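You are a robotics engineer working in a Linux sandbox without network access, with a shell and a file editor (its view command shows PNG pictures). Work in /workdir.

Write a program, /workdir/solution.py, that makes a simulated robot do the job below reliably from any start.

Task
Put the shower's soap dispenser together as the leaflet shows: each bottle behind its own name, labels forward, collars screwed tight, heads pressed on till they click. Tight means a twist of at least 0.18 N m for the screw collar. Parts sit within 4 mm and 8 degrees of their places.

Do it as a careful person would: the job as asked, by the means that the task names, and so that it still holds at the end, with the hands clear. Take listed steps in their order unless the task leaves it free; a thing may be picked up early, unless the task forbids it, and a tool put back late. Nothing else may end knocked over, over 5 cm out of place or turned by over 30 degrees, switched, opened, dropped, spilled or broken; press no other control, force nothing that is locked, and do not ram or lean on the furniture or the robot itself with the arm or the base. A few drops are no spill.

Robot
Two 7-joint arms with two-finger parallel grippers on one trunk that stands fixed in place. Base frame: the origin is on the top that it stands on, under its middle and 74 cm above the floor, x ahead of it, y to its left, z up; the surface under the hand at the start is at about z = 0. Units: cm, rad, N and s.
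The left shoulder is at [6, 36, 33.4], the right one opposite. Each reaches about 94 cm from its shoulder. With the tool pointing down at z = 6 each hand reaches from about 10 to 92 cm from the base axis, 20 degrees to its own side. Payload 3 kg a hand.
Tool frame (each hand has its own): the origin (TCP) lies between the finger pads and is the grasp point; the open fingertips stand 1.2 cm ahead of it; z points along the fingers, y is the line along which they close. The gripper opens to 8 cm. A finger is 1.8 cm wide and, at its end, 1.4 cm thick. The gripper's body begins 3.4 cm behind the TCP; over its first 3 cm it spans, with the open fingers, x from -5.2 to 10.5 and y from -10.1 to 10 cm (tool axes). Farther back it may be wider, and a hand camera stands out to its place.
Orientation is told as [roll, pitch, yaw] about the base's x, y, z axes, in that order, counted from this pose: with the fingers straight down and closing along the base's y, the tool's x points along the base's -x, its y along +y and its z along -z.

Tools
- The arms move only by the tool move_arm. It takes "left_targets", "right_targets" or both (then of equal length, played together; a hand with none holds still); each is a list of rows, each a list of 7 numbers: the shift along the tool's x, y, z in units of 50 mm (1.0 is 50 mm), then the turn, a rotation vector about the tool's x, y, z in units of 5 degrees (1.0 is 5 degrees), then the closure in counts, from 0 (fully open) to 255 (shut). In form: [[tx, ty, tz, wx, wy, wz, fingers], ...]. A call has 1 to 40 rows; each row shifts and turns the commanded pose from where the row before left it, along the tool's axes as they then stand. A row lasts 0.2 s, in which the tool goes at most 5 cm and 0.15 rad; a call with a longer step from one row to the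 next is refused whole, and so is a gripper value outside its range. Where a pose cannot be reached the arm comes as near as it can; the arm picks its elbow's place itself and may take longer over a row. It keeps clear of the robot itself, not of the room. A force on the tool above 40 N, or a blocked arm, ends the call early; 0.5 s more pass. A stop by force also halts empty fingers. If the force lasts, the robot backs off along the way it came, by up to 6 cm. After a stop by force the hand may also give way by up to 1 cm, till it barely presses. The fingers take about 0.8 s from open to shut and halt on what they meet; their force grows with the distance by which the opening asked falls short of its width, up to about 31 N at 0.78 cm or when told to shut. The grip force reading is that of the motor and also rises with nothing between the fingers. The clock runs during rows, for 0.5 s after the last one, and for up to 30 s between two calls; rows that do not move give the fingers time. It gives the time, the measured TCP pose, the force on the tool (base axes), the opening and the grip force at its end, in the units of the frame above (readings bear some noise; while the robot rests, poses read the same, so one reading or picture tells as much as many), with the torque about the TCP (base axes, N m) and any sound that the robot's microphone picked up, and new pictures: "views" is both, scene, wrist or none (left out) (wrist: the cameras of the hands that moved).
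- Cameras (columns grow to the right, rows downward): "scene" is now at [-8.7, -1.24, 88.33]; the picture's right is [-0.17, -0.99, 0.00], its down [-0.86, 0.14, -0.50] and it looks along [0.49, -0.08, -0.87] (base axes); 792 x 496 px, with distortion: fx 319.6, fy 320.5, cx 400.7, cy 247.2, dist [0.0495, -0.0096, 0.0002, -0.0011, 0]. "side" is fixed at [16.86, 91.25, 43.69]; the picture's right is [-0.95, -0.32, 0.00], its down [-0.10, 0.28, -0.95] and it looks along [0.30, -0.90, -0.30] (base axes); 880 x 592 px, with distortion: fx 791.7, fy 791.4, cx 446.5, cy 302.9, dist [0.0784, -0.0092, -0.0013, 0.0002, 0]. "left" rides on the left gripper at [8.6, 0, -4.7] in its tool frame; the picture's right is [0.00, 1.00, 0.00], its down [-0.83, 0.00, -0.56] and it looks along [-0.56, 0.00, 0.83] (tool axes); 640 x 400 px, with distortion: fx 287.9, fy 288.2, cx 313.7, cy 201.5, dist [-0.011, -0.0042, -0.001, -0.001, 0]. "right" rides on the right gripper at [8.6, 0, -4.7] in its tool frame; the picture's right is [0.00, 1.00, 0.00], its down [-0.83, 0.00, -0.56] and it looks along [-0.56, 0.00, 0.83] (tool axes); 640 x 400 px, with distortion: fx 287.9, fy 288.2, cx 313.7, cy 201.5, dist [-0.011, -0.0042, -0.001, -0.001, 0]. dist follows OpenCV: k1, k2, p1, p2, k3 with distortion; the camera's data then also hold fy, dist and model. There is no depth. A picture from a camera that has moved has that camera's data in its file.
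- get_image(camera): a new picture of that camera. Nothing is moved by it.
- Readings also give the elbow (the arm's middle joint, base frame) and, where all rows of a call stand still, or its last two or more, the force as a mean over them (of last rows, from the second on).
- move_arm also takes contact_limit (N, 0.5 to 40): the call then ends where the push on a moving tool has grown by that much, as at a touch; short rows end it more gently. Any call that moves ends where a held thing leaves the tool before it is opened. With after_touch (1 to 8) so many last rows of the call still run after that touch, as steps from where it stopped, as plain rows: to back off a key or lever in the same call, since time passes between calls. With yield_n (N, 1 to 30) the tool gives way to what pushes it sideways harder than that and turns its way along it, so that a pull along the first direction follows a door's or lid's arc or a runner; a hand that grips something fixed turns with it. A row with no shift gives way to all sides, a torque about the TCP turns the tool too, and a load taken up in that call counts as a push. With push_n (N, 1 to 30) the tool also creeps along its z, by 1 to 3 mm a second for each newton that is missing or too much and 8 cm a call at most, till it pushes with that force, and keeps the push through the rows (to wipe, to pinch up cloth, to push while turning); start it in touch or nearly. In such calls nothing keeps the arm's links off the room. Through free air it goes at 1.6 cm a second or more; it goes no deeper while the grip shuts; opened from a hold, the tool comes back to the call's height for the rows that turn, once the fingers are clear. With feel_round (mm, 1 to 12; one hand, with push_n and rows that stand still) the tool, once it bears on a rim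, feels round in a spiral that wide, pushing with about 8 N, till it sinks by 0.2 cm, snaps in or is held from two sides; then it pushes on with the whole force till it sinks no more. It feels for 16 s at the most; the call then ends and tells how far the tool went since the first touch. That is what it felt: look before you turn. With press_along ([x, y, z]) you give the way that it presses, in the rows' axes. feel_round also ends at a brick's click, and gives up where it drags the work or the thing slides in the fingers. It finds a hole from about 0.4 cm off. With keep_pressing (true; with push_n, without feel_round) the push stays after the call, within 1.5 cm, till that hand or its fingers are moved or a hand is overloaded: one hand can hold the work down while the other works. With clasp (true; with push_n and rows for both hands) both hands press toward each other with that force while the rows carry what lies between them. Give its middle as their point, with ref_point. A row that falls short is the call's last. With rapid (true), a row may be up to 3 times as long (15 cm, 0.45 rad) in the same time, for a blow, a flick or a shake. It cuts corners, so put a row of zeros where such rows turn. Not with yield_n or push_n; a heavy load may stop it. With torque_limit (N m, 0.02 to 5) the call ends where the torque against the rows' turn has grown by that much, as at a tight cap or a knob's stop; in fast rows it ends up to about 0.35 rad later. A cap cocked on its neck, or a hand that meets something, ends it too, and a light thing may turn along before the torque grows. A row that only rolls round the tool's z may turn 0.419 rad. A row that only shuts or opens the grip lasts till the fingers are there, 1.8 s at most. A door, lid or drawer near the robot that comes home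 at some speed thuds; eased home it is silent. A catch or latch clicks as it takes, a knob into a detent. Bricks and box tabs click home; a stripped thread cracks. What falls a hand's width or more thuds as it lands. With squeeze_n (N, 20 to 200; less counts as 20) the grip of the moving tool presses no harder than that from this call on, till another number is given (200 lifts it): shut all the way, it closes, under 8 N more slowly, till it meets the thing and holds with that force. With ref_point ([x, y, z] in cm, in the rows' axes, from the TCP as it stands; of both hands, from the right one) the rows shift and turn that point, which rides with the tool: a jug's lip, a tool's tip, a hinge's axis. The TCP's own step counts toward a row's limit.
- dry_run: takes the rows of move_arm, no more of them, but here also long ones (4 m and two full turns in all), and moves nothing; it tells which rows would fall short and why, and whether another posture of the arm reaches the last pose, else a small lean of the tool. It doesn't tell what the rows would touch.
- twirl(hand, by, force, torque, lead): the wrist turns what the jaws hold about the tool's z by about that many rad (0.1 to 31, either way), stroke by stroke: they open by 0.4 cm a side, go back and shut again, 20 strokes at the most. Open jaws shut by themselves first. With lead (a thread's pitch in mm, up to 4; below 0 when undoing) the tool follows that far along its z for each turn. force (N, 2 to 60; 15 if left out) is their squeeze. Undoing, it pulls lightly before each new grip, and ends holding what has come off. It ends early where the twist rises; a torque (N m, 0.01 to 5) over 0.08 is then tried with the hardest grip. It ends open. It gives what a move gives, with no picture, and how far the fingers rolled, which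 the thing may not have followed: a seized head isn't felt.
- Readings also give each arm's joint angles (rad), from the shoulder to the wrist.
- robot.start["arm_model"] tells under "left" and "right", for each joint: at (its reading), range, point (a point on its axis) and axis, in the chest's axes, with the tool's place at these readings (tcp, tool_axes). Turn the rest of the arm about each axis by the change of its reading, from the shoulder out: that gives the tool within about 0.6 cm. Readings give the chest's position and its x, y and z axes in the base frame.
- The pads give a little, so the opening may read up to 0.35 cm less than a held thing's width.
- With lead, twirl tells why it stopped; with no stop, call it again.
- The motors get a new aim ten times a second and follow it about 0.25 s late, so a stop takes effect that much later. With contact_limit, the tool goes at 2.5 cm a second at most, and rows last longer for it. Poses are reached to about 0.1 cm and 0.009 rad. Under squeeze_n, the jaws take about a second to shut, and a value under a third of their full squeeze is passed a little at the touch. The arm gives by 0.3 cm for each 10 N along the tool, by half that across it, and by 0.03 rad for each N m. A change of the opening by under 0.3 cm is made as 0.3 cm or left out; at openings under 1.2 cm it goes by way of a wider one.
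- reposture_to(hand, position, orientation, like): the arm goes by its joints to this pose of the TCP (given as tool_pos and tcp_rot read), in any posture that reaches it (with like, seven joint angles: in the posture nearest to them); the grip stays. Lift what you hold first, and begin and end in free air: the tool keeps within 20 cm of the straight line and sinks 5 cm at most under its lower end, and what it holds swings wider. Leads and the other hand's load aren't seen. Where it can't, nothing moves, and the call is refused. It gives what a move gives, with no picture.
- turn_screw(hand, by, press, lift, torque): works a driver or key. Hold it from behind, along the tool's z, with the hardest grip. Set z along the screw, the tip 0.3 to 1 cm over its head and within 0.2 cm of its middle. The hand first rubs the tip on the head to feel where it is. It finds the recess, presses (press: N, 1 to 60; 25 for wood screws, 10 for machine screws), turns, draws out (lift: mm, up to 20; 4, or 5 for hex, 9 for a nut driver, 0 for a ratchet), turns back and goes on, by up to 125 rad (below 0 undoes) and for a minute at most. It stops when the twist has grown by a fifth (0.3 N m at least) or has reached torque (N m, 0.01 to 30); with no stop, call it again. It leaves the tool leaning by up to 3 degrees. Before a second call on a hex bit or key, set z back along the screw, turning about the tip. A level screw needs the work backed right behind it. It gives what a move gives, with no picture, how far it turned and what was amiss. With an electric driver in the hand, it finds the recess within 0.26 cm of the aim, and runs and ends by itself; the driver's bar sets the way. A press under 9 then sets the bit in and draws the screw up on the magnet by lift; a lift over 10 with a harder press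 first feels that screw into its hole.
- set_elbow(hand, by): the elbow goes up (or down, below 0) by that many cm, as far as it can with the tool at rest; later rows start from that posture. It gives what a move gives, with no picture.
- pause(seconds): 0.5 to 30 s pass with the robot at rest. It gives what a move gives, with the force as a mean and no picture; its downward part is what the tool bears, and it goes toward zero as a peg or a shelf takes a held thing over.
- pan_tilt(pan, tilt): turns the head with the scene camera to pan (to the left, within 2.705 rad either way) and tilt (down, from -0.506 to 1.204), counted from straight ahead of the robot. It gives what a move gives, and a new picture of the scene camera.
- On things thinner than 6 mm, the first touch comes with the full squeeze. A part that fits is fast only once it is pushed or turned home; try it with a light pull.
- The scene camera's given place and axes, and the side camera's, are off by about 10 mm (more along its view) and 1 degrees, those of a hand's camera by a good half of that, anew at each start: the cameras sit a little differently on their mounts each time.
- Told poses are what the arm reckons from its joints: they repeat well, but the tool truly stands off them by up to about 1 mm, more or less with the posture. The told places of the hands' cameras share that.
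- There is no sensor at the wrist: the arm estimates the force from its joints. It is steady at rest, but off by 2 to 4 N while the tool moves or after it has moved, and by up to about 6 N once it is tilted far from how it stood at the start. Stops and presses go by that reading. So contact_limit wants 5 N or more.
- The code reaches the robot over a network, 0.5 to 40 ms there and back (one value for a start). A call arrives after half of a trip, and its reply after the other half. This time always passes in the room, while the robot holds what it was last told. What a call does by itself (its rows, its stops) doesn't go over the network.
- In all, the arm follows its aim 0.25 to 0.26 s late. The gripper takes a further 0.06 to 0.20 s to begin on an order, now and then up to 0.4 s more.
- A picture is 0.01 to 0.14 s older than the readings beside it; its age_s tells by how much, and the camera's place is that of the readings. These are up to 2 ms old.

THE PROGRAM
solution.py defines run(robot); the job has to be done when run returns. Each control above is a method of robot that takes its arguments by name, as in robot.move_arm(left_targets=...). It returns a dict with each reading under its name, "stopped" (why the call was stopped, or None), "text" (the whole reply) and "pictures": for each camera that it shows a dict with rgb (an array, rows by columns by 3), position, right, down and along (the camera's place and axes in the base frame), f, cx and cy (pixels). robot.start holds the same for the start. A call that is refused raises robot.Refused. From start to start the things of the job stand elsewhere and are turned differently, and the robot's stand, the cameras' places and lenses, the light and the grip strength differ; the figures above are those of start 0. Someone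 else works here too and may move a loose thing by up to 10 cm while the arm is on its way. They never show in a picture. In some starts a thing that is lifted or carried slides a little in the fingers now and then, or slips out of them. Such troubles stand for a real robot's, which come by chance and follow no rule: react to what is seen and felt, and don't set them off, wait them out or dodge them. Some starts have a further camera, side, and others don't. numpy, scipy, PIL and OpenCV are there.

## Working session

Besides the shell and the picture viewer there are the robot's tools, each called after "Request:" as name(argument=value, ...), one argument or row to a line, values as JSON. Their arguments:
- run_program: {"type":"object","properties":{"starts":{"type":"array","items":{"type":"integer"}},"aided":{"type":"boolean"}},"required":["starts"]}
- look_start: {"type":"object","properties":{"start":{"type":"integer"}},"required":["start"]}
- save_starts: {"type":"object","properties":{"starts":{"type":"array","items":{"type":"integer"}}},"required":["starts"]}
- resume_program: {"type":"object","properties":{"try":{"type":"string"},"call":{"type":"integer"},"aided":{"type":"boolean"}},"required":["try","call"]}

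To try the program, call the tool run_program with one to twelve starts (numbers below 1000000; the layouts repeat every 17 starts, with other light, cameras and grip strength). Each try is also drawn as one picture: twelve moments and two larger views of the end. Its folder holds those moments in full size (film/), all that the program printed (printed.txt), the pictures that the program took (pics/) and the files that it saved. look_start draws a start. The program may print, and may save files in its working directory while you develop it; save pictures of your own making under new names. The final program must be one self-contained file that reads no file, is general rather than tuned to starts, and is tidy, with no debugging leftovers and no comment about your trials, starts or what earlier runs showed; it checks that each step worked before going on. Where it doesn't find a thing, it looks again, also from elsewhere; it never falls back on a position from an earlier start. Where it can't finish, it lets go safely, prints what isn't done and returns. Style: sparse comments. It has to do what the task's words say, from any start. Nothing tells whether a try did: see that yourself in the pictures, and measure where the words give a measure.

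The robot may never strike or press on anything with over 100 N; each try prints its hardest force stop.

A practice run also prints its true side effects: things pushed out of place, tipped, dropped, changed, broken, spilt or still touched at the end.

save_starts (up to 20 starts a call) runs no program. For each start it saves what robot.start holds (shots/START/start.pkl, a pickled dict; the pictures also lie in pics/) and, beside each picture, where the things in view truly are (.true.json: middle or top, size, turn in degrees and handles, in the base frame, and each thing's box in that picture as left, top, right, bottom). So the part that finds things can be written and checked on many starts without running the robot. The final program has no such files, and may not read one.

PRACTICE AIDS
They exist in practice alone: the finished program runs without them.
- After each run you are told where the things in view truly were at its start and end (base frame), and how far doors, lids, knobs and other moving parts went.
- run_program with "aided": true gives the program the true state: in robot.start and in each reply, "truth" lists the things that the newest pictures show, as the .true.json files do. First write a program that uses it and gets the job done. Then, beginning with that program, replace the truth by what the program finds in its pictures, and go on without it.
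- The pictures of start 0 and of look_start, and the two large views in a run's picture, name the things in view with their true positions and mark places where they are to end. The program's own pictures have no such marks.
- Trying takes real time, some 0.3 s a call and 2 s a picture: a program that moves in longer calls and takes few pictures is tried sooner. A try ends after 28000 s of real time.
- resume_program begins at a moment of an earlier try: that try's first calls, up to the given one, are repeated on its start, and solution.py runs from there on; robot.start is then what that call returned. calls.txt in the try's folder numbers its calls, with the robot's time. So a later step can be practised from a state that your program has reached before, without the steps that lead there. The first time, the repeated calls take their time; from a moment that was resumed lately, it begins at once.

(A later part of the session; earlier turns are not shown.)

```bash
cd /workdir && ls && ls dev && wc -l dev/[a-e]_*.py && cat mk.sh
```

```text
__pycache__
build.sh
dev
ev.sh
m.py
mk.sh
pics
runs
shots
solution.py
start0
sum.sh
v
__pycache__
a_model.py
b_motion.py
c_vision.py
cam0.py
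count
d_scene.py
dbg.py
e1.py
e2.py
e3.py
e4.py
e_job.py
ed.py
fix0.npy
lib.py
old_pads.txt
rep.py
show.py
t1.py
t10.py
t11.py
t12.py
t13.py
t14.py
t15.py
t16.py
t17.py
t18.py
t19.py
t2.py
t20.py
t21.py
t22.py
t23.py
t24.py
t25.py
t26.py
t27.py
t28.py
t29.py
t3.py
t30.py
t31.py
t32.py
t33.py
t34.py
t35.py
t36.py
t37.py
t38.py
t39.py
t4.py
t40.py
t41.py
t42.py
t43.py
t44.py
t45.py
t46.py
t47.py
t48.py
t49.py
t5.py
t50.py
t51.py
t52.py
t53.py
t54.py
t55.py
t56.py
t57.py
t58.py
t59.py
t6.py
t60.py
t61.py
t62.py
t63.py
t64.py
t65.py
t66.py
t67.py
t7.py
t8.py
t9.py
x.py
x1.py
x2.py
x3.py
x4.py
z_dev.py
  338 dev/a_model.py
  501 dev/b_motion.py
  256 dev/c_vision.py
  275 dev/d_scene.py
  431 dev/e_job.py
 1801 total
#!/bin/bash
# mk.sh [wrap args] = with logging wrapper; mk.sh final = clean
cd /workdir
cat dev/[a-e]_*.py > solution.py
if [ "$1" != final ]; then printf "\n\nimport sys; sys.path.insert(0,'/workdir/dev')\nimport dbg\nrun = dbg.wrap(globals(), $1)\n" >> solution.py; fi
python -m py_compile solution.py && wc -l solution.py
```

```bash
cd /workdir && cat dev/e_job.py
```

```text
# ---------------------------------------------------------------- the job

# How far a thing may turn and sag in the fingers, and the turns in which it fits its seat.
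SPIN = {"tray": 0.7, "bottle": 0.7, "pump": 0, "collar": 0, "head": 6}
SAG = {"tray": 3.0, "bottle": 0.8, "pump": 0.8, "collar": 0.4, "head": 0.4}
FITS = {"tray": (0, 180), "bottle": (0,), "head": (0,), "pump": ANY_TURN, "collar": ANY_TURN}
RING = np.array([np.zeros(2)] + [frame(yaw=yaw)[:2, 0] for yaw in (0, 180, 60, 240, 120, 300)])
PROBES = np.vstack([0.15 * RING, 0.3 * RING])
TRIES = 4


def level(tool):
    """The level frame at the tool whose y is the fingers' closing line and whose x points to the camera."""
    return frame(*tool[:3, 3], yaw_of(tool @ frame(yaw=90)) + 90)


class Job:
    def __init__(self, robot):
        self.rig = Rig(robot)
        self.scene, self.planner = Scene(self.rig), Planner(self.rig)
        self.caddy, self.taken_as, self.task = self.scene.caddy, None, "finding the things"

    def persist(self, step, *arguments):
        """Begin a step anew till it has worked."""
        for _ in range(5 * TRIES):
            try:
                self.scene.recover()
                return step(*arguments)
            except Slipped as trouble:
                print(trouble)
                for arm in self.rig.arms:
                    arm.back_off()
        raise Stuck("it fails again and again")

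    def take(self, thing, plan):
        arm, scene, lift, fallen = plan.arm, self.scene, LIFT[thing.kind], thing.fallen
        opening = plan.width + widening(thing)

        def tool(height):
            return raised(thing.pose @ plan.grasp, height)

        arm.setbacks.append(tool(0.0))
        arm.travel(arm.aloft(tool(lift), HOVER), plan.posture)
        if not arm.can_reach(tool(lift), tool(0.0)):
            raise Slipped(f"the {arm.name} hand does not reach the {thing.name} that way")
        view = arm.look()
        if not scene.review(view, thing.pose[:3, 3], thing):
            raise Slipped(f"something near the {thing.name} has been moved")
        scene.confirm(thing, view)
        arm.grip(opening)
        there = arm.approach(tool(lift)) and arm.approach(tool(3.0))
        if there:
            scene.confirm(thing, arm.look())
        if not (there and arm.line(tool(2.6), 1.0) and arm.lower(arm.pose[2, 3] - tool(0.0)[2, 3])):
            raise Slipped(f"the {arm.name} hand met something on its way to the {thing.name}")
        arm.grip(0.0)
        if abs(arm.width - plan.width + 0.1) > 0.35:
            arm.grip(opening)
            raise Slipped(f"the {arm.name} hand missed the {thing.name}")
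        closing = arm.pose[:3, 1]
        thing.set(shifted(thing.pose, (arm.pose - tool(0.0))[:3, 3] @ closing * closing), arm)
        arm.load, arm.load_width, self.taken_as = thing, arm.width, thing.place
        arm.setbacks.pop()
        arm.rise(lift, 1.5)
        if fallen:
            arm.rise(np.ptp(thing.skin[:, 2]) / 2, 1.5)
            self.see_hold(arm, arm.look(), swung=True)

    def make_room(self, thing):
        """Set aside what keeps the hands from a thing, or else shove the thing out."""
        other = self.planner.hindrance(thing)
        plan = other and self.planner.plan([other], None)[1]
        if not (plan and np.isfinite(plan.cost)):
            self.shove(thing)
        self.take(other, plan)
        self.set_down(plan.arm, plan.stop)
        raise Slipped(f"the {other.name} was in the way, and has been set aside")

    def shove(self, thing):
        """Move a thing that no hand can take out into the open, and have it looked for anew."""
        plan = not thing.base and self.planner.shove(thing)
        if plan:
            arm, tool, posture, way = plan
            over = raised(tool, RETREAT)
            arm.setbacks.append(tool)
            arm.grip(0.0)
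            arm.travel(arm.aloft(over, HOVER), posture)
            if arm.can_reach(over, tool) and arm.approach(over) and arm.approach(raised(tool, 3.0)):
                if arm.lower(arm.pose[2, 3] - tool[2, 3], 0.3):
                    arm.line(shifted(arm.pose, way), 0.4, contact_limit=2 * TOUCH)
                else:
                    arm.line(shifted(arm.pose, way), 0.25, push_n=8.0, press_along=(-arm.pose[2, :3]).tolist())
                thing.set(shifted(thing.pose, 0.7 * (arm.pose - tool)[:3, 3] * [1, 1, 0]))
                arm.line(shifted(arm.pose, 0.5 * (UP - unit(way))))
            arm.rise(RETREAT)
        self.rig.lose(thing)
        raise Slipped(f"no hand could take the {thing.name} from where it was")

    def see_hold(self, arm, view, swung=False, borne=False):
        """Find how the thing sits in the fingers: as it was taken, unless it has clearly slid. Tells how far it has tilted."""
        thing, solids, pivot, taken = arm.load, self.rig.solids(arm.load), level(arm.pose), arm.pose @ self.taken_as

        def turned(angle, play, sag):
            guess = pivot @ frame(pitch=angle) @ inv(pivot) @ taken
            return fit(thing, [view], solids, guess, (play, 0.3, play, 0.4, sag, SPIN[thing.kind]), pivot)

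        found = firm = turned(0, 0.35, SAG[thing.kind])
        if swung or firm.score < 0.5:
            rivals = [turned(angle, 0.8, 6) for angle in range(-84, 85, 12)]
            best = max(rivals, key=lambda rival: rival.score * rival.seen ** 0.3)
            if best.seen > firm.seen / 2 and best.score > (firm.score + 0.05 if swung else max(firm.score + 0.15, 0.6)):
                found = best
        sunk = (taken - found.pose)[2, 3]
        tilt = tilt_of(inv(taken) @ found.pose) * (found is not firm)
        if found.score > 0.4 and not (borne and sunk > 0.1 and tilt < 6):
            slid = found is not firm or swung or abs(sunk) > 0.25
            thing.set(found.pose if slid or thing.kind == "tray" else raised(found.pose, sunk), arm)
            self.taken_as = thing.place if slid else self.taken_as
        return tilt

    def see_part(self, part, view):
        """Find where a part on the caddy stands within its play."""
        found = fit(part, [view], self.rig.solids(part), part.pose, (0.25, 0.25, 0, 0, 0, 0))
        if found.score > 0.45 and found.seen > 10:
            part.set(found.pose, self.caddy)

    def peek(self, arm, tool, part):
        """A pose beside this one from which the camera sees the top of a part, past the fingers and what they hold."""
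        asides = [np.zeros(3)] + [reach * frame(yaw=yaw)[:3, 0] for reach in (1.5, 3.0) for yaw in ROUND]
        poses, top = np.array([shifted(tool, aside) for aside in asides]), carry(part.pose, part.skin[part.skin[:, 2] > 1])
        costs = 0.05 * np.linalg.norm(asides, axis=1) + np.minimum(arm.chain.solve(poses, arm.joints)[1], 50) / 20
        costs += 9 * (arm.hand_gaps(poses, arm.width, self.rig.solids(arm.load), True) < 0.8)
        for i, T in enumerate(poses):
            blinds = [(block, T) for block in fingers(arm.width)] + [(block, T @ arm.load.place) for block in arm.load.shape]
            costs[i] += hidden(top, (T @ MOUNT)[:3, 3], blinds, 0.35).mean()
        return poses[costs.argmin()]

    def bring(self, arm, seats, base, under):
        """Bring the held thing over the easiest of these seats, and say where that is as the hand's camera sees it."""
        thing, entry, solids = arm.load, ENTRY[arm.load.kind] if base else 3.5, self.rig.solids(arm.load)
        rise, (seats, extra) = max(entry, RETREAT), map(np.array, zip(*seats))
        goals = base.pose @ seats if base else seats
        tools = goals @ inv(thing.place)
        costs, postures = arm.rate(tools, arm.load_width + RELEASE, solids, rise, HOVER, least=0.1)
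        for i in np.flatnonzero(np.isfinite(costs)) if base else ():
            costs[i] += 3 * hidden(carry(goals[i], thing.skin)[::3], (raised(tools[i], entry) @ MOUNT)[:3, 3], solids).mean() ** 2
        best = (costs + extra + 0.12 * np.abs(postures - arm.joints).sum(1)).argmin()
        if not np.isfinite(costs[best]):
            raise Slipped(f"the {arm.name} hand cannot bring the {thing.name} to its place")
        arm.setbacks.append(tools[best])
        arm.travel(arm.aloft(raised(tools[best], rise), HOVER), postures[best])
        goal = goals[best]
        for stage, height in enumerate((rise, entry, entry)[:3 if base else 2]):
            view = arm.look()
            if self.see_hold(arm, view) > (6 if base else 20):
                raise Slipped(f"the {thing.name} has tilted in the fingers")
            if not self.scene.review(view, goal[:3, 3], self.caddy):
                raise Slipped(f"something near the place of the {thing.name} has been moved")
            if base:
                self.scene.confirm(base, view, 0.15)
                goal = base.pose @ seats[best]
            if under:
                self.see_part(under, view)
                goal = shifted(goal, (under.pose - goal)[:3, 3] * [1, 1, 0])
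            tool = raised(goal, height) @ inv(thing.place)
            if not arm.approach(self.peek(arm, tool, under) if stage == 1 and under and under.kind == "pump" else tool):
                raise Slipped(f"the {thing.name} met something over its place")
        return goal

    def seat(self, arm, goal, slack):
        """Lower the held thing; where it rests on a rim, lift it a little and try beside. The pose at which it went in."""
        thing, heights = arm.load, []
        for aside in PROBES:
            there = shifted(goal, level(arm.pose)[:3, :2] @ aside)
            height = thing.pose[2, 3] - goal[2, 3]
            if heights:
                arm.line(raised(there, height) @ inv(thing.place), 1.0)
            if height < 1.8 or arm.lower(height - 1.2):
                arm.lower(thing.pose[2, 3] - goal[2, 3] + slack / 2, 0.2)
            tilted = self.see_hold(arm, arm.look(), borne=True) > 6
            height, ends = thing.pose[2, 3] - goal[2, 3], (carry(thing.pose, thing.skin) - carry(goal, thing.skin))[:, 2]
            heights.append(height)
            lowest = height < max(heights) - 0.12 or len(heights) > len(RING) and height < min(heights) + 0.06
            if height < (max(slack, 0.35) if lowest else slack) and np.abs(ends).max() < slack + 0.3:
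                return there
            arm.rise(0.8, 1.0)
            if tilted:
                break
        raise Slipped(f"the {thing.name} does not go into its place")

    def press(self, arm, clicks):
        """Push a head down till one more click is heard. One that has not entered does not give at all."""
        rest, top, force = arm.read("contact_force")[2], arm.pose[2, 3], 0.0
        for _ in range(10):
            gives = arm.pose[2, 3] < top - 0.06
            if self.rig.clicks > clicks or force > (29 if gives else 13) or arm.load.pose[2, 3] < HEAD_END - 0.5:
                break
            arm.push(0.25)
            force = arm.read("contact_force")[2] - rest
        arm.push(-GIVE * force)
        return self.rig.clicks > clicks

    def clings(self, arm):
        """Lift a head off its pump; True, and down again, if the bottle has come up with it."""
        bottle = min(self.scene.bottles.values(), key=lambda bottle: apart(bottle.pose, arm.load.pose)[0])
        arm.rise(max(HEAD_START + 2.0 - arm.load.pose[2, 3], 0.0), 1.0)
        view, solids = arm.look(), self.rig.solids(*[thing for thing in self.rig.things if thing.base is self.caddy])
        up, down = (fit(bottle, [view], solids, raised(bottle.pose, z), (0.2, 0.2, z / 3, 1, 1, 1)) for z in (2.0, 0.0))
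        if up.score < max(down.score + 0.15, 0.45) or up.pose[2, 3] < BOTTLE_Z + 0.7:
            return False
        arm.lower(2.4, 0.2)
        return True

    def put(self, arm, seats, base=None, under=None):
        """Let go of the held thing at one of the seats. Gives a view of it there, or None if it is still held."""
        thing, clicks, goal = arm.load, self.rig.clicks, None
        snaps = base and thing.kind == "head"
        try:
            self.scene.recover()
            goal = self.bring(arm, seats, base, under)
            if snaps:
                self.seat(arm, raised(goal, HEAD_START - HEAD_END), 0.13)
                if not self.press(arm, clicks):
                    raise Slipped("a head does not click")
            elif base:
                goal = self.seat(arm, goal, 0.25)
            else:
                arm.lower(thing.pose[2, 3] - goal[2, 3] + 0.35, 0.25)
                goal = raised(goal, (thing.pose - goal)[2, 3])
        except Slipped as trouble:
            if not arm.load:
                raise
            print(trouble)
            if not (snaps and goal is not None and self.clings(arm)):
                arm.back_off()
                self.see_hold(arm, arm.look())
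                return None
            if not self.press(arm, clicks):
                self.release(arm, goal, base)
                raise Stuck("a head has jammed") from trouble
        arm.setbacks.pop()
        return self.release(arm, goal, base)

    def release(self, arm, goal, base):
        """Let go, come up and look. A thing that has come up on a finger is gripped again."""
        thing, hold, arm.load = arm.load, arm.load.place, None
        thing.set(goal, base)
        arm.grip(arm.load_width + RELEASE)
        arm.rise(RETREAT)
        view, solids = arm.look(), self.rig.solids(thing)
        down, up = (fit(thing, [view], solids, pose, (0.6, 0.6, 0.3, 1, 1, 1)) for pose in (goal, arm.pose @ hold))
        if up.score > max(down.score + 0.25, 0.55):
            arm.grip(0.0)
            if abs(arm.width - arm.load_width) < 0.3:
                arm.load, thing.base, thing.place = thing, arm, hold
                return None
            arm.grip(arm.load_width + RELEASE)
        return view

    def set_down(self, arm, stop=None):
        """Put the held thing on a free spot, as upright as it can be, or a pump in a free hole of its stand."""
        thing, stand = arm.load, self.scene.stand
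        taken = [pump.place[0, 3] for pump in self.scene.pumps if pump.base is stand]
        holes = [(hole @ frame(yaw=yaw), 0.0) for hole in HOLES for yaw in ANY_TURN if all(abs(hole[0, 3] - x) > 2 for x in taken)]
        if thing.kind == "pump" and self.put(arm, holes, stand):
            return
        for _ in range(TRIES):
            rests = self.planner.rests(thing, stop)
            view = rests and self.put(arm, rests)
            if view:
                break
        else:
            raise Stuck(f"the {thing.name} cannot be put down")
        if tilt_of(thing.pose) > 1 or thing.pose[2, 3] > 0.5:
            arm.setbacks.append(raised(arm.pose, -RETREAT))
            self.rig.lose(thing)
        else:
            thing.set(raised(thing.pose, -thing.pose[2, 3]))
            self.scene.confirm(thing, view)

    def inspect(self, part, view):
        """How a part that has been let go is seen to sit."""
        solids, spin = self.rig.solids(part), SPIN[part.kind] * 2
        held = fit(part, [view], solids, part.pose, (0.2, 0.2, 0.05, 0.5, 0.5, spin))
        free = fit(part, [view], solids, part.pose, (0.5, 0.5, 1.0, 4, 4, spin))
        return free if free.score > held.score + 0.15 else held

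    def mount(self, things, seat, under):
        """Put one of these like things at its seat on the caddy, and give it back."""
        goal, loose = self.caddy.pose @ seat, [thing for thing in things if thing.base is not self.caddy]
        loose = [thing for thing in loose if apart(thing.pose, goal)[0] < 3] or loose
        known = not things[0].colour or self.scene.face(things[0])
        thing, plan = self.planner.plan(loose, goal if known else None)
        arm, thing.haunts = plan.arm, [thing.pose, goal]
        tries = plan.direct * (1 if thing.kind == "head" or thing.fallen else TRIES)
        if not np.isfinite(plan.cost):
            self.make_room(thing)
        self.take(thing, plan)
        seats = [(seat @ frame(yaw=yaw), 0.0) for yaw in FITS[thing.kind]]
        for _ in range(tries):
            view = self.put(arm, seats, self.caddy, under)
            if view:
                break
        else:
            self.set_down(arm, plan.stop)
            raise Slipped(f"the {thing.name} has been put down, to be taken anew")
        found = self.inspect(thing, view)
        off = (found.pose - thing.pose)[:3, 3]
        if thing.kind == "head":
            self.straighten(arm, thing, found)
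        elif found.score < 0.25 or max(np.hypot(*off[:2]), off[2]) > 0.6 or tilt_of(found.pose) > 7:
            thing.set(found.pose) if found.score > 0.45 else self.rig.lose(thing)
            raise Slipped(f"the {thing.name} does not sit in its place")
        return thing

    def straighten(self, arm, head, found):
        """Turn a head that sits askew, with the hand that has just let go of it."""
        askew = yaw_of(inv(head.pose) @ found.pose)
        if found.score > 0.5 and abs(askew) > 4.5 and arm.lower(RETREAT):
            arm.grip(0.0)
            arm.line(head.pose @ frame(yaw=-askew) @ inv(head.pose) @ arm.pose, torque_limit=0.2)
            arm.grip(arm.load_width + RELEASE)
            arm.rise(RETREAT)

    def grip_collar(self, collar):
        """Set a hand round a collar, along its axis, with room for the wrist to turn."""
        tools, plans = np.array([pointing(*collar.pose[:2, 3], COLLAR_START + 2.3, yaw) for yaw in ANY_TURN]), []
        for arm in self.rig.arms:
            costs, postures = arm.rate(tools, 4.6, self.rig.solids(collar), RETREAT, HOVER, least=0.1)
            costs = costs + 0.3 * np.abs(postures[:, 6] + 0.8) + 0.1 * np.abs(postures - arm.joints).sum(1)
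            plans.append((costs.min(), arm, tools[costs.argmin()], postures[costs.argmin()]))
        cost, arm, tool, posture = min(plans, key=lambda plan: plan[0])
        if not np.isfinite(cost):
            raise Stuck("no hand reaches the collar from above")
        arm.setbacks.append(tool)
        arm.travel(raised(tool, RETREAT), posture)
        arm.grip(4.6)
        for _ in range(2):
            view = arm.look()
            self.scene.confirm(self.caddy, view, 0.15)
            self.see_part(collar, view)
            tool = shifted(tool, (collar.pose - tool)[:3, 3] * [1, 1, 0])
            there = arm.approach(raised(tool, 3.5))
        if not (there and arm.lower(arm.pose[2, 3] - tool[2, 3])):
            raise Slipped(f"the {arm.name} hand met something on its way to the collar")
        arm.setbacks.pop()
        return arm

    def twirl(self, arm, by, **options):
        reply = self.rig.call("twirl", hand=arm.name, by=by, lead=10 * THREAD_LEAD * np.sign(by), force=20, **options)
        arm.closure = int(255 * (1 - arm.width / 8))
        return abs(reply["fingers rolled"]), "twist" in str(reply["stopped"])

    def screw(self, collar):
        arm, rolled = self.grip_collar(collar), 0.0
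        for by, torque in [(21.0, 0.25)] + 4 * [(3.0, 0.25)] + 4 * [(3.0, 0.21)]:
            if arm.pose[2, 3] < COLLAR_END + 2.3:
                arm.rise(COLLAR_END + 2.4 - arm.pose[2, 3])
            more, tight = self.twirl(arm, by, torque=torque)
            rolled += more
            if tight:
                break
        collar.set(raised(collar.pose, COLLAR_END - collar.pose[2, 3]), self.caddy)
        arm.rise(RETREAT)
        down = self.inspect(collar, arm.look()).pose[2, 3] < COLLAR_END + 0.45
        if tight and not down and rolled < 15 and arm.lower(RETREAT):
            self.twirl(arm, -rolled - 2)
            arm.grip(4.6)
            collar.set(raised(collar.pose, COLLAR_START - COLLAR_END), self.caddy)
        if not (tight and (down or rolled > 15)):
            raise Slipped("a collar is not down and tight")

    def fit_on(self, things, x, y, z, under=None):
        self.task = f"putting the {things[0].name} in its place, and what comes after it"
        return self.persist(self.mount, things, frame(x, y, z), under)

    def fit_bottles(self):
        """Stand each bottle behind its name, and once more if its front is then seen to be bare."""
        scene = self.scene
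        bottles = [scene.bottles[colour] for colour in scene.order]
        for _ in range(TRIES):
            for bottle, well in zip(bottles, WELLS):
                if bottle.base is not self.caddy:
                    self.fit_on([bottle], *well, BOTTLE_Z)
            views = scene.front_view(self.caddy.pose @ frame(y=WELLS[0][1] - 2.5, z=7.4), 19.0)
            wrong = [bottle for bottle in bottles if scene.label_scores(bottle, views)[0] < 0.3]
            if not wrong:
                return bottles
            for bottle in wrong:
                scene.faced.discard(bottle)
                bottle.set(bottle.pose)
        raise Stuck("a label does not face forward")

    def run(self):
        scene = self.scene
        views = scene.survey()
        self.persist(lambda: [scene.face(bottle, views) for bottle in scene.bottles.values()])
        self.fit_on([scene.tray], 0.0, SLOT_Y, TRAY_Z)
        bottles = self.fit_bottles()
        pumps = [self.fit_on(scene.pumps, *well, PUMP_Z, bottle) for well, bottle in zip(WELLS, bottles)]
        for well, bottle in zip(WELLS, bottles):
            collar = self.fit_on(scene.collars, *well, COLLAR_START, bottle)
            self.task = "screwing the collars tight, and what comes after it"
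            self.persist(self.screw, collar)
        for well, pump in zip(WELLS, pumps):
            self.fit_on(scene.heads, *well, HEAD_END, pump)

    def leave(self):
        """Let go of what is still held, and take the hands away."""
        for arm in self.rig.arms:
            for step in (self.set_down, self.lay_down, Arm.back_off, Arm.park):
                try:
                    if arm.load or step in (Arm.back_off, Arm.park):
                        step(arm)
                except (Stuck, Slipped, self.rig.robot.Refused) as trouble:
                    print(trouble)

    def lay_down(self, arm):
        arm.lower(arm.load.floor(arm.load.pose) + 1.0)
        self.release(arm, arm.load.pose, None)


def run(robot):
    job = Job(robot)
    try:
        job.run()
    except (Stuck, Slipped, robot.Refused) as trouble:
        print(f"Not done: {job.task}; {trouble}")
    job.leave()
```

```bash
cd /workdir && cat dev/b_motion.py
```

```text
# ---------------------------------------------------------------- moving

MOUNT = frame(8.57, 0.0, -4.81, pitch=-34.23) @ frame(yaw=90)
TOUCH, GIVE = 6.0, 0.03
HEIGHTS = {"leaflet": 27.0, "bottle": 13.5, "tray": 6.0, "collar": 6.0, "head": 6.0}
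CRUISES = (0, 14, 18, 22, 26, 30, 35, 40, 46, 52)
SEEDS = [(0.0, 0.0), (0.7, 0.0), (-0.7, 0.0), (0.0, 1.3), (0.0, -1.3)]


class Stuck(Exception):
    """The job cannot go on."""


class Slipped(Exception):
    """A step has failed, and has to be begun again."""


def crowding(gap):
    return np.where(gap > 0, 1 / (np.abs(gap) + 0.3) - 0.3, np.inf)


def vantages(target, distance, yaws, leans):
    """Tool poses from which the hand's camera looks at the target."""
    poses = np.array([pointing(0, 0, 0, yaw, lean) for yaw, lean in product(yaws, leans)])
    cameras = poses @ MOUNT
    return shifted(poses, np.asarray(target) - distance * cameras[:, :3, 2] - cameras[:, :3, 3])


class Rig:
    """The robot, its latest readings and what is known of the room."""

    def __init__(self, robot):
        self.robot, self.reading, self.things, self.last_seen = robot, robot.start, [], {}
        self.clicks, self.knocks = 0, 0
        self.wall = find_wall([View(picture) for camera, picture in robot.start["pictures"].items() if camera != "side"])
        self.arms = [Arm(self, "left", 1), Arm(self, "right", -1)]

    def call(self, control, **arguments):
        reply = getattr(self.robot, control)(**arguments)
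        if "left_tool_pos" in reply:
            self.reading = reply
        self.clicks += "snap" in str(reply.get("heard"))
        if "passed its limit" in str(reply.get("stopped")):
            self.knocks += 1
            if self.knocks > 2:
                raise Stuck("the arm keeps meeting something that has not been seen")
        return reply

    def solids(self, *but):
        fixed = [(block, np.eye(4)) for block in FIXTURES] + [(WALL, frame(self.wall))]
        return fixed + [solid for thing in self.things if thing not in but for solid in thing.solids()]

    def loose(self, *but):
        return [thing for thing in self.things if thing.base is None and thing.place is not None and thing not in but]

    def lose(self, thing):
        self.last_seen[thing] = thing.pose
        thing.set(None)

    def unknown_height(self):
        """How high the things may reach whose places are not known."""
        return max([HEIGHTS.get(thing.kind, 18.6) for thing in self.things if thing.pose is None], default=0.0)

    def obstacles(self, *but):
        height = self.unknown_height()
        return self.solids(*but) + [(Block(84, 125, 0, height, x=40), np.eye(4))] * (height > 0)

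    def other(self, arm):
        return self.arms[arm is self.arms[0]]


class Arm:
    def __init__(self, rig, name, side):
        self.rig, self.name, self.chain = rig, name, Chain(rig.robot.start, name)
        self.closure, self.setbacks = 0, []
        self.load, self.load_width, self.fix = None, 0.0, np.eye(4)
        self.home = pointing(20.0, side * 88.0, 45.0, side * 75.0)
        self.home_posture = self.chain.solve(self.home[None], self.chain.guess(self.home[None]))[0][0]

    def read(self, key):
        return self.rig.reading[f"{self.name}_{key}"]

    @property
    def pose(self):
        roll, pitch, yaw = np.degrees(self.read("tcp_rot"))
        return frame(*self.read("tool_pos"), yaw, pitch, roll) @ DOWN

    @property
    def joints(self):
        return np.array(self.read("joint angles"))

    @property
    def width(self):
        return self.read("width")

    def hand_gaps(self, poses, width, solids, loaded=False):
        blocks = PALM + fingers(width)
        skin = [PALM_SKIN] + [block.skin(0.9) for block in fingers(width)]
        if loaded and self.load:
            skin.append(carry(self.load.place, self.load.skin))
        hand = carry_all(poses, np.vstack(skin))
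        tips = carry_all(inv(poses), np.vstack([carry(T, block.tips) for block, T in solids]))
        return np.min([clearance(hand, 0.0, solids), 10 * (hand[..., 2].min(1) - 0.1),
                       clearance(tips, 0.0, [(block, np.eye(4)) for block in blocks])], 0)

    def arm_gaps(self, postures, solids, other_posture):
        balls, radii = self.chain.balls(postures)
        own, own_radii = self.chain.balls(postures, whole=True)
        theirs, their_radii = self.rig.other(self).chain.balls(other_posture[None], whole=True)
        to_other = np.linalg.norm(own[:, :, None] - theirs, axis=-1) - own_radii[:, None] - their_radii
        return np.min([clearance(balls, radii, solids), to_other.min((1, 2)) - 3, (balls[..., 2] - radii).min(1)], 0)

    def aloft(self, T, height, slope=0.5):
        """Poses taken up to that height, toward where the arm is at ease and away from the head's post."""
        rise = np.maximum(height - T[..., 2, 3:], 0.0)
        way = (T[..., :3, 3] - 12 * T[..., :3, 2] - self.chain.points[0]) * [1, 1, 0]
        radius = np.linalg.norm(way, axis=-1, keepdims=True)
        spare = np.clip(radius, 36, min(self.rig.wall - 18, 66)) - radius
        ahead = np.clip(22 - np.linalg.norm(T[..., :2, 3], axis=-1, keepdims=True), 0, slope * rise)
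        return shifted(T, rise * UP + ahead * (1, 0, 0) + unit(way) * np.clip(spare, -slope * rise, slope * rise))

    def rate(self, poses, width, solids, rise=0.0, height=0.0, least=0.2):
        """The cost of each pose, reached from a height and straight down at last, and the posture to start in."""
        near = raised(poses, rise)
        top, parked = self.aloft(near, height), self.rig.other(self).home_posture
        path = [raised(poses, z) for z in np.linspace(0, rise, int(np.ceil(rise / 3.5)) + 1)]
        path += [near + f * (top - near) for f in (0.3, 0.65, 1.0) if (top != near).any()]
        room = np.where(np.linalg.norm(poses[:, :3, 3] - self.chain.points[1], axis=1) < 97, least + 3.0, 0.0)
        for stage in path:
            ok = room > least
            if ok.any():
                room[ok] = np.minimum(room[ok], self.hand_gaps(stage[ok], width, solids))
        costs, postures = np.full(len(poses), np.inf), np.zeros((len(poses), 7))
        for seed in SEEDS:
            left = np.flatnonzero((room > least) & (costs > 0.8))
            if len(left):
                q, cost, gap = self.chain.guess(poses[left], *seed), 0.0, least + 3.0
                for stage, rounds in ((poses, 22), (near, 8), (top, 8)):
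                    q, strain = self.chain.solve(stage[left], q, rounds)
                    cost, gap = cost + strain / 2, np.minimum(gap, self.arm_gaps(q, solids, parked))
                cost = cost + crowding(gap - least)
                better = cost < costs[left] - 0.05
                costs[left[better]], postures[left[better]] = cost[better], q[better]
        for failed in self.setbacks:
            costs += 6 * np.exp(-((poses - failed)[:, :3] ** 2 * [2, 2, 2, 0.05]).sum((1, 2)))
        return costs + crowding(room - least), postures

    def rows(self, path):
        steps = inv(path[:-1]) @ path[1:]
        turns = Rotation.from_matrix(steps[:, :3, :3]).as_rotvec(degrees=True)
        return [[*row, self.closure] for row in (np.c_[steps[:, :3, 3], turns] / 5).tolist()]

    def send(self, rows, **options):
        return self.rig.call("move_arm", **{f"{self.name}_targets": rows}, **options)

    def still(self, count):
        return count * [[0.0] * 6 + [self.closure]]

    def look(self):
        reply = self.send(self.still(2), views="wrist")
        self.check_load()
        return View(reply["pictures"][self.name], self)

    def arrive(self, goal, reply):
        self.check_load(reply)
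        distance, angle = apart(goal, self.pose)
        return not reply["stopped"] and distance < 0.7 and angle < 3

    def check_load(self, reply=None):
        if self.load and (self.width < self.load_width / 2 or reply and "left the tool" in str(reply["stopped"])):
            thing, self.load = self.load, None
            self.rig.lose(thing)
            self.grip(self.load_width + RELEASE)
            raise Slipped(f"the {thing.name} has slipped out of the {self.name} hand")

    def line(self, goal, step=4.0, **options):
        rows = self.rows(between(self.pose, goal, step))
        for first in range(0, len(rows), 40):
            reply = self.send(rows[first:first + 40], **options)
            if reply["stopped"]:
                break
        return self.arrive(goal, reply)

    def approach(self, goal):
        """Go straight there; slowly and ready to stop where the hand passes close by something."""
        gaps = self.hand_gaps(between(self.pose, goal, 1.0), self.width, self.rig.solids(self.load))
        return self.line(goal, 2.5) if gaps.min() > 0.8 else self.line(goal, 0.5, contact_limit=2 * TOUCH)

    def rise(self, height, step=3.0):
        return self.line(raised(self.pose, height), step)

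    def lower(self, depth, step=0.5):
        """Go down gently; True if nothing was met."""
        return self.line(raised(self.pose, -depth), step, contact_limit=TOUCH)

    def push(self, depth):
        """Aim that much lower, whatever is met."""
        self.check_load(self.send(self.rows(between(self.pose, raised(self.pose, -depth), 0.2))))

    def can_reach(self, *goals):
        rows = [row for a, b in zip((self.pose, *goals), goals) for row in self.rows(between(a, b, 4.0))]
        if len(rows) > 40:
            rows = self.rows(np.array([self.pose, *goals]))
        return "fall short" not in self.rig.call("dry_run", **{f"{self.name}_targets": rows})["text"]

    def grip(self, width):
        self.closure = int(round(np.clip(255 * (1 - width / 8.0), 0, 255)))
        self.send(self.still(1))

    def route(self, goal, posture, lowest):
        """The lowest clear way, if there is any: straight up, across by the joints, straight down."""
        solids, other, routes = self.rig.obstacles(self.load), self.rig.other(self).joints, []
        for slope, height in product((0.5, 1.5), [height for height in CRUISES if height >= min(lowest, CRUISES[-1])]):
            ends = np.array([self.aloft(self.pose, height, slope), self.aloft(goal, height, slope)])
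            (first, last), strain = self.chain.solve(ends, np.array([self.joints, posture]))
            if ends[0, 2, 3] < self.pose[2, 3] + 0.3:
                first, strain[0] = self.joints, 0.0
            if np.isfinite(strain).all():
                legs = np.vstack([np.linspace(self.pose, ends[0], 7)[1:], np.linspace(goal, ends[1], 7)[1:]])
                seeds = np.vstack([np.linspace(self.joints, first, 7)[1:], np.linspace(posture, last, 7)[1:]])
                swing = np.linspace(first, last, 31)
                parts = ((self.chain.forward(swing)[2], swing), (legs, self.chain.solve(legs, seeds, 6)[0]))
                gaps = [min(self.hand_gaps(tools, self.width, solids, True).min(), self.arm_gaps(q, solids, other).min() + 0.7)
                        for tools, q in parts]
                routes.append((min(gaps[0], 3.6 + 4 * min(gaps[1] - 0.5, 0)), height, ends, swing))
                if routes[-1][0] > 3.5:
                    break
        return max([route for route in routes if route[0] > 0.8], key=lambda route: route[0], default=[0])[1:]

    def swing(self, postures, goal):
        """Follow the postures in stretches that are nearly straight, so that the arm takes no other way."""
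        tools = self.chain.forward(postures)[2]
        places, middle = tools[:, :3, 3], len(postures) // 2
        bow = np.linalg.norm(places - np.linspace(places[0], places[-1], len(places)), axis=1).max()
        if middle > 3 and (bow > 15 or places[:, 2].min() < places[[0, -1], 2].min() - 3.5):
            return self.swing(postures[:middle + 1], tools[middle]) and self.swing(postures[middle:], goal)
        turn = Rotation.from_matrix((goal @ DOWN)[:3, :3]).as_euler("xyz")
        try:
            reply = self.rig.call("reposture_to", hand=self.name, position=goal[:3, 3].tolist(),
                                  orientation=turn.tolist(), like=postures[-1].tolist())
        except self.rig.robot.Refused:
            return False
        return self.arrive(goal, reply)

    def back_off(self):
        """Go straight up till the hand, and what it holds, is clear of the things."""
        poses = np.array([raised(self.pose, height) for height in range(16)])
        gaps = self.hand_gaps(poses, self.width, self.rig.solids(self.load), True)
        height = np.minimum(gaps, 1.0).argmax()
        if height:
            self.rise(height, 1.5)

    def sidestep(self, needed):
        """Get out of a spot with less room than is needed, by a short move to where there is more."""
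        ways = [np.zeros(3)] + [frame(yaw=yaw)[:3, :3] @ (4.0, 0.0, up) for yaw in ROUND for up in (0.5, 3.0)]
        poses, solids = np.array([shifted(self.pose, way) for way in ways]), self.rig.solids(self.load)
        postures, strain = self.chain.solve(poses, self.joints)
        gaps = np.minimum(self.hand_gaps(poses, self.width, solids, True),
                          self.arm_gaps(postures, solids, self.rig.other(self).joints))
        merits = np.minimum(gaps, 6) - np.minimum(strain, 20) / 4
        return merits[0] < min(needed, merits.max()) and self.line(poses[merits.argmax()], 0.5, contact_limit=2 * TOUCH)

    def travel(self, goal, posture):
        self.rig.other(self).park()
        self.cross(goal, posture)

    def surface(self):
        """Come up from among things whose places are not known."""
        skin = np.vstack([PALM_SKIN, [0, 0, 1.5]] + ([carry(self.load.place, self.load.skin)] if self.load else []))
        lack = self.rig.unknown_height() + 3 - carry(self.pose, skin)[:, 2].min()
        if self.rig.unknown_height() and lack > 0:
            self.line(self.aloft(self.pose, self.pose[2, 3] + lack), 3.0)

    def cross(self, goal, posture):
        """Where the arm will not swing across, it tries from higher up, and at last goes by a straight line."""
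        self.surface()
        lowest = 0
        for last_try in (False, False, False, True):
            way = self.route(goal, posture, lowest)
            if not way and self.sidestep(1.0):
                continue
            if not way:
                raise Slipped(f"no clear way for the {self.name} arm")
            lowest, (first, last), postures = way
            if apart(first, self.pose)[0] > 0.3 and not self.line(first):
                self.sidestep(6.0)
                continue
            if last_try or np.abs(postures[-1] - self.joints).max() < 0.25:
                there = self.can_reach(last) and self.line(last)
            elif np.abs(postures[0] - self.joints).max() > 0.7:
                continue
            else:
                there = self.swing(postures, last)
            if there and (apart(last, goal)[0] < 0.01 or self.approach(goal)):
                return
            lowest = self.pose[2, 3] + 6
        raise Slipped(f"the {self.name} hand did not get where it was to go")

    def visit(self, poses, extra=0.0):
        """Go to the easiest of these poses, if any can be had."""
        costs, postures = self.rate(poses, 8.0, self.rig.obstacles(self.load), least=2.0)
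        costs = costs + extra + 0.15 * np.abs(postures - self.joints).sum(1)
        for best in np.argsort(costs)[:3]:
            if np.isfinite(costs[best]):
                try:
                    self.travel(poses[best], postures[best])
                    return True
                except Slipped as trouble:
                    print(trouble)
        return False

    def park(self):
        if apart(self.pose, self.home)[0] > 8:
            self.cross(self.home, self.home_posture)


# ---------------------------------------------------------------- choosing a grasp

# How far a thing is lifted straight up when taken, and lowered straight down into its place.
LIFT = {"tray": 4.0, "bottle": 7.0, "pump": 13.0, "collar": 3.5, "head": 3.5}
ENTRY = {"tray": 2.6, "bottle": 4.4, "pump": 12.3, "collar": 5.8, "head": 1.8}
RELEASE, RETREAT, HOVER, SHOVE = 1.0, 6.0, 15.0, 8.0
ANY_TURN, ROUND, LEANS = range(0, 360, 15), np.arange(0, 360, 30), (0, 15, 30, 45, -15, -30)
# The tilts at which a thing may be let go on the table. A small one tips the rest of the way by itself.
TIPPED = (0, 15, 30, 45, 90, 100, 110, 180)
STOPS = {"tray": (0,), "bottle": (0, 90), "pump": (85,), "collar": TIPPED, "head": TIPPED}
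Grasps = namedtuple("Grasps", "tools widths costs alike firm leftover")
Plan = namedtuple("Plan", "cost arm grasp width posture direct stop")


@cache
def grasps(kind, fallen):
    """Tool poses in the thing's frame. Those that hold it alike, by its symmetry, share a number.

    leftover is the tilt that remains when the hand has turned it as far as the table lets it."""
    if kind == "tray":
        groups = [([(x, 0, 2.3, 0), (-x, 0, 2.3, 180)], 3.8, cost) for x, cost in ((-3, 0), (-5, 1), (0, 4), (3, 5))]
    elif kind == "bottle":
        heights = (9.6, 8.0, 5.5, 3.0, 1.3) if fallen else (9.6, 10.3)
        groups = [([(0, 0, z, yaw)], 5.0, abs(z - 9.6)) for z in heights for yaw in (0, 90, 180, 270)]
    elif kind == "head":
        z = 1.1 if fallen else 1.5
        groups = [([(0, 0, z, 90 + off)], 2.15, abs(abs(off) - 15) / 40) for off in (0, 15, -15, 30, -30)]
        groups += [([(0, 0, z, 270 + off)], 2.15, 0.5 + abs(off) / 15) for off in (0, 15, -15, 30, -30)]
        groups += [([(0, -1.53, z + 0.2, yaw + off)], 5.2, 2 + abs(off) / 10) for off in (0, 10, -10) for yaw in (0, 180)]
    else:
        z, width = (2.4, 1.12) if kind == "pump" else (0.95 if fallen else 1.7, 3.35)
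        groups = [([(0, 0, z, yaw) for yaw in ANY_TURN], width, 0.0)]
    leans, rows = range(-180, 180, 9) if fallen else LEANS, []
    for number, (lean, (spots, width, cost)) in enumerate(product(leans, groups)):
        for x, y, z, yaw in spots:
            height = z + HOLES[0][2, 3] * (kind == "pump")
            leftover = max(0, lean - min(53 + 4 * height, 90), -lean - min(18 + 5 * height, 58))
            strain = (min(abs(lean), 75) / (50 if fallen else 20 if lean > 0 else 12)) ** 2
            rows.append((pointing(x, y, z, yaw, lean), width, cost + strain, number, y == 0, leftover))
    return Grasps(*(np.array(column) for column in zip(*rows)))


def widening(thing):
    """By how much the fingers open beyond the thing's width to take it."""
    return 1.2 if thing.fallen else 2.2


def tools_at(thing, pose):
    """The grasps of the thing at that pose, lifted where the fingertips would meet what it rests on."""
    tools = pose @ grasps(thing.kind, thing.fallen).tools
    tips = tools[:, 2, 3] + 1.2 * tools[:, 2, 2] - 0.9 * np.abs(tools[:, 2, 0])
    return shifted(tools, np.clip(thing.floor(pose) + 0.28 - tips, 0, 0.9)[:, None] * UP)


class Planner:
    def __init__(self, rig):
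        self.rig = rig

    def options(self, thing, pose, taking, *but):
        """For each arm, the cost and the hovering posture of each grasp of the thing at that pose."""
        every, others, tools = grasps(thing.kind, thing.fallen), self.rig.solids(thing, *but), tools_at(thing, pose)
        solids = others + [(block, pose) for block in thing.shape if block.solid]
        rise, play = (LIFT[thing.kind], widening(thing)) if taking else (max(ENTRY[thing.kind], RETREAT), RELEASE)
        skin, usable, found = carry(pose, thing.skin)[::3], (every.firm | taking) & (tools[:, 2, 2] < -0.45), []
        for arm in self.rig.arms:
            cost, postures = np.full(len(tools), np.inf), np.zeros((len(tools), 7))
            for width in set(every.widths[usable]):
                some = usable & (every.widths == width)
                cost[some], postures[some] = arm.rate(tools[some], width + play, solids, rise, HOVER)
            eyes = arm.aloft(raised(tools, rise), HOVER) if taking else raised(tools, ENTRY[thing.kind])
            for i in np.flatnonzero(np.isfinite(cost)):
                cost[i] += 3 * hidden(skin, (eyes[i] @ MOUNT)[:3, 3], others).mean() ** 2
            found.append((cost, postures))
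        return found

    def match(self, thing, takes, puts, stop=None):
        """The best grasp for both taking and putting; stop is where the thing then stands, short of its goal."""
        every, plans = grasps(thing.kind, thing.fallen), []
        i, j = np.nonzero(every.alike[:, None] == every.alike)
        for arm, (take, first), (put, last) in zip(self.rig.arms, takes, puts):
            total = (take + every.costs)[i] + put[j] + 0.12 * np.abs(first[i] - last[j]).sum(1)
            a, b = i[total.argmin()], j[total.argmin()]
            grasp = inv(thing.pose) @ tools_at(thing, thing.pose)[a]
            end = None if stop is None else stop @ every.tools[b] @ inv(every.tools[a])
            plans.append(Plan(total.min(), arm, grasp, every.widths[a], first[a], stop is None, end))
        return min(plans, key=lambda plan: plan.cost)

    def free_spots(self, thing):
        """Places on the table with room for the thing and a hand, and by how much each falls short of the best."""
        spots = np.array([(x, y, 2.0) for x in range(22, 60, 3) for y in range(-45, 46, 3)])
        room = clearance(spots[:, None], 0.0, self.rig.solids(thing)) - np.abs(thing.skin[:, :2]).max()
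        merit = np.minimum(room, 11) - 0.12 * np.abs(spots[:, 1]) - 0.1 * np.abs(spots[:, 0] - 38)
        chosen = []
        for i in np.argsort(-merit):
            if room[i] > 2 and all(np.linalg.norm(spots[i, :2] - spot) > 9 for spot, _ in chosen):
                chosen.append((spots[i, :2], merit.max() - merit[i]))
        return chosen[:6]

    def detour(self, thing, takes, puts=None):
        """The way to a free spot on the table, at the cost of going on from there to the goal, if there is one."""
        if thing.fallen:
            ends = [(6 + grasps(thing.kind, True).leftover / 4, postures) for _, postures in takes]
            return self.match(thing, takes, ends)._replace(direct=False)
        plans = [self.match(thing, takes, takes)._replace(cost=np.inf)]
        for spot, _ in self.free_spots(thing) * (thing.kind != "pump"):
            for yaw in range(0, {"tray": 180, "collar": 1}.get(thing.kind, 360), 60):
                stop = frame(*spot, 0.0, yaw)
                there = self.options(thing, stop, True)
                plan = self.match(thing, takes, there, stop)
                plans.append(plan._replace(cost=plan.cost + 2 + (self.match(thing, there, puts).cost if puts else 0)))
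            if min(plan.cost for plan in plans) < (np.inf if puts else 9):
                break
        return min(plans, key=lambda plan: plan.cost)

    def plan(self, things, goal):
        """The easiest of these like things to take to the goal (with none: to stand on a free spot), and the way."""
        plans, tried = [], []
        for thing in sorted(things, key=lambda thing: thing.fallen):
            takes = self.options(thing, thing.pose, True)
            stand_up_first = goal is None or thing.fallen and thing.kind in ("collar", "head")
            puts = None if stand_up_first else self.options(thing, goal, False)
            plans.append((self.match(thing, takes, puts) if puts else self.detour(thing, takes), thing))
            tried.append((self.match(thing, takes, takes).cost, thing, takes, puts))
            if plans[-1][0].cost < 4.5:
                break
        _, thing, takes, puts = min(tried, key=lambda entry: entry[0])
        if puts and min(plan.cost for plan, _ in plans) > 10:
            plans.append((self.detour(thing, takes, puts), thing))
        plan, thing = min(plans, key=lambda entry: entry[0].cost)
        return thing, plan

    def hindrance(self, thing):
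        """The nearest of the loose things but for which a hand could take the thing, if there is one."""
        near = sorted((other for other in self.rig.loose(thing) if other.kind in LIFT),
                      key=lambda other: apart(other.pose, thing.pose)[0])
        for count in range(1, min(len(near), 3) + 1):
            takes = self.options(thing, thing.pose, True, *near[:count])
            if np.isfinite(self.match(thing, takes, takes).cost):
                return near[count - 1]

    def shove(self, thing):
        """How shut fingertips best move a thing out to where there is room: from behind it, or else on its top."""
        skin, others, plan = carry(thing.pose, thing.skin), self.rig.solids(thing), (np.inf,)
        middle = carry(thing.pose, thing.shape[thing.kind == "pump"].pose[:3, 3])

        def beyond(way, gap):
            line = middle + np.outer(np.arange(0, 16, 0.1), way)
            return line[(clearance(line[:, None], 0.0, thing.solids()) > gap).argmax()]

        turns = np.array([pointing(0, 0, 0, yaw, lean) @ frame(z=-1.2) for yaw in ANY_TURN for lean in LEANS])
        skimming = shifted(turns, (thing.floor(thing.pose) + 0.3 + 0.9 * np.abs(turns[:, 2, :1])) * UP)
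        paths = np.array([np.outer(np.linspace(0.5, SHOVE, 5), frame(yaw=heading)[:3, 0]) for heading in ANY_TURN])
        rooms = np.array([clearance(skin + path[:, None], 0.0, others) for path in paths])
        merits = 2 * np.minimum(rooms[:, -1], 6) + 20 * np.minimum(rooms.min(1), 0)
        merits -= 0.4 * np.linalg.norm((middle + paths[:, -1] - (42, 0, 0)) * (1, 0.3, 0), axis=1)
        best = np.argsort(-merits)[:8]
        choices = [(shifted(turns, beyond(UP, 0.0) - 0.7 * UP), others, best, 12.0)]
        choices += [(shifted(skimming, beyond(-unit(paths[k, -1]), gap) * (1, 1, 0)), self.rig.solids(), [k], gap - 2)
                    for gap, k in product((2.0, 3.5), best)]
        for arm, (tools, solids, headings, extra) in product(self.rig.arms, choices):
            costs, postures = arm.rate(tools, 0.0, solids, RETREAT, HOVER, least=0.1)
            costs += extra + 10 * (1 + tools[:, 2, 2])
            for i, k in product(np.argsort(costs)[:4], headings):
                if costs[i] - merits[k] < plan[0]:
                    onward = arm.rate(np.array([shifted(tools[i], step) for step in paths[k]]), 0.0, others, least=0.3)[0]
                    rival = costs[i] + onward.max() - merits[k], arm, tools[i], postures[i], paths[k, -1]
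                    plan = rival if rival[0] < plan[0] else plan
        return plan[1:]

    def rests(self, thing, stop):
        """Poses on free spots at which the held thing may be let go, and their costs."""
        closing, skin = unit(inv(thing.place)[:3, 1] * [1, 1, 0]), np.vstack([PALM_SKIN, fingers(1.0)[0].corners])
        rests, solids = [(stop, -9.0)] * (stop is not None), self.rig.solids(thing)
        for tilt in {side * tilt for tilt in STOPS[thing.kind] for side in (1, -1)}:
            lie = thing.resting(twist(np.r_[0, 0, 0, np.radians(tilt) * closing]))
            tool = lie @ inv(thing.place)
            drop = max(0.4 - carry(tool, skin)[:, 2].min(), 0.0)
            if drop < 1.5 and tool[2, 2] < (0.1 if tool[2, 3] > 5 else -0.4):
                rests += [(frame(*spot, drop, yaw) @ lie, abs(tilt) / 4 + 3 * drop + lack)
                          for spot, lack in self.free_spots(thing) for yaw in ANY_TURN[::2]]
        # What has to be laid down is easiest to take again with its top toward the robot.
        return [(pose, cost + 2 * pose[0, 2]) for pose, cost in rests
                if clearance(carry(pose, thing.skin)[None], 0.0, solids)[0] > 1]
```

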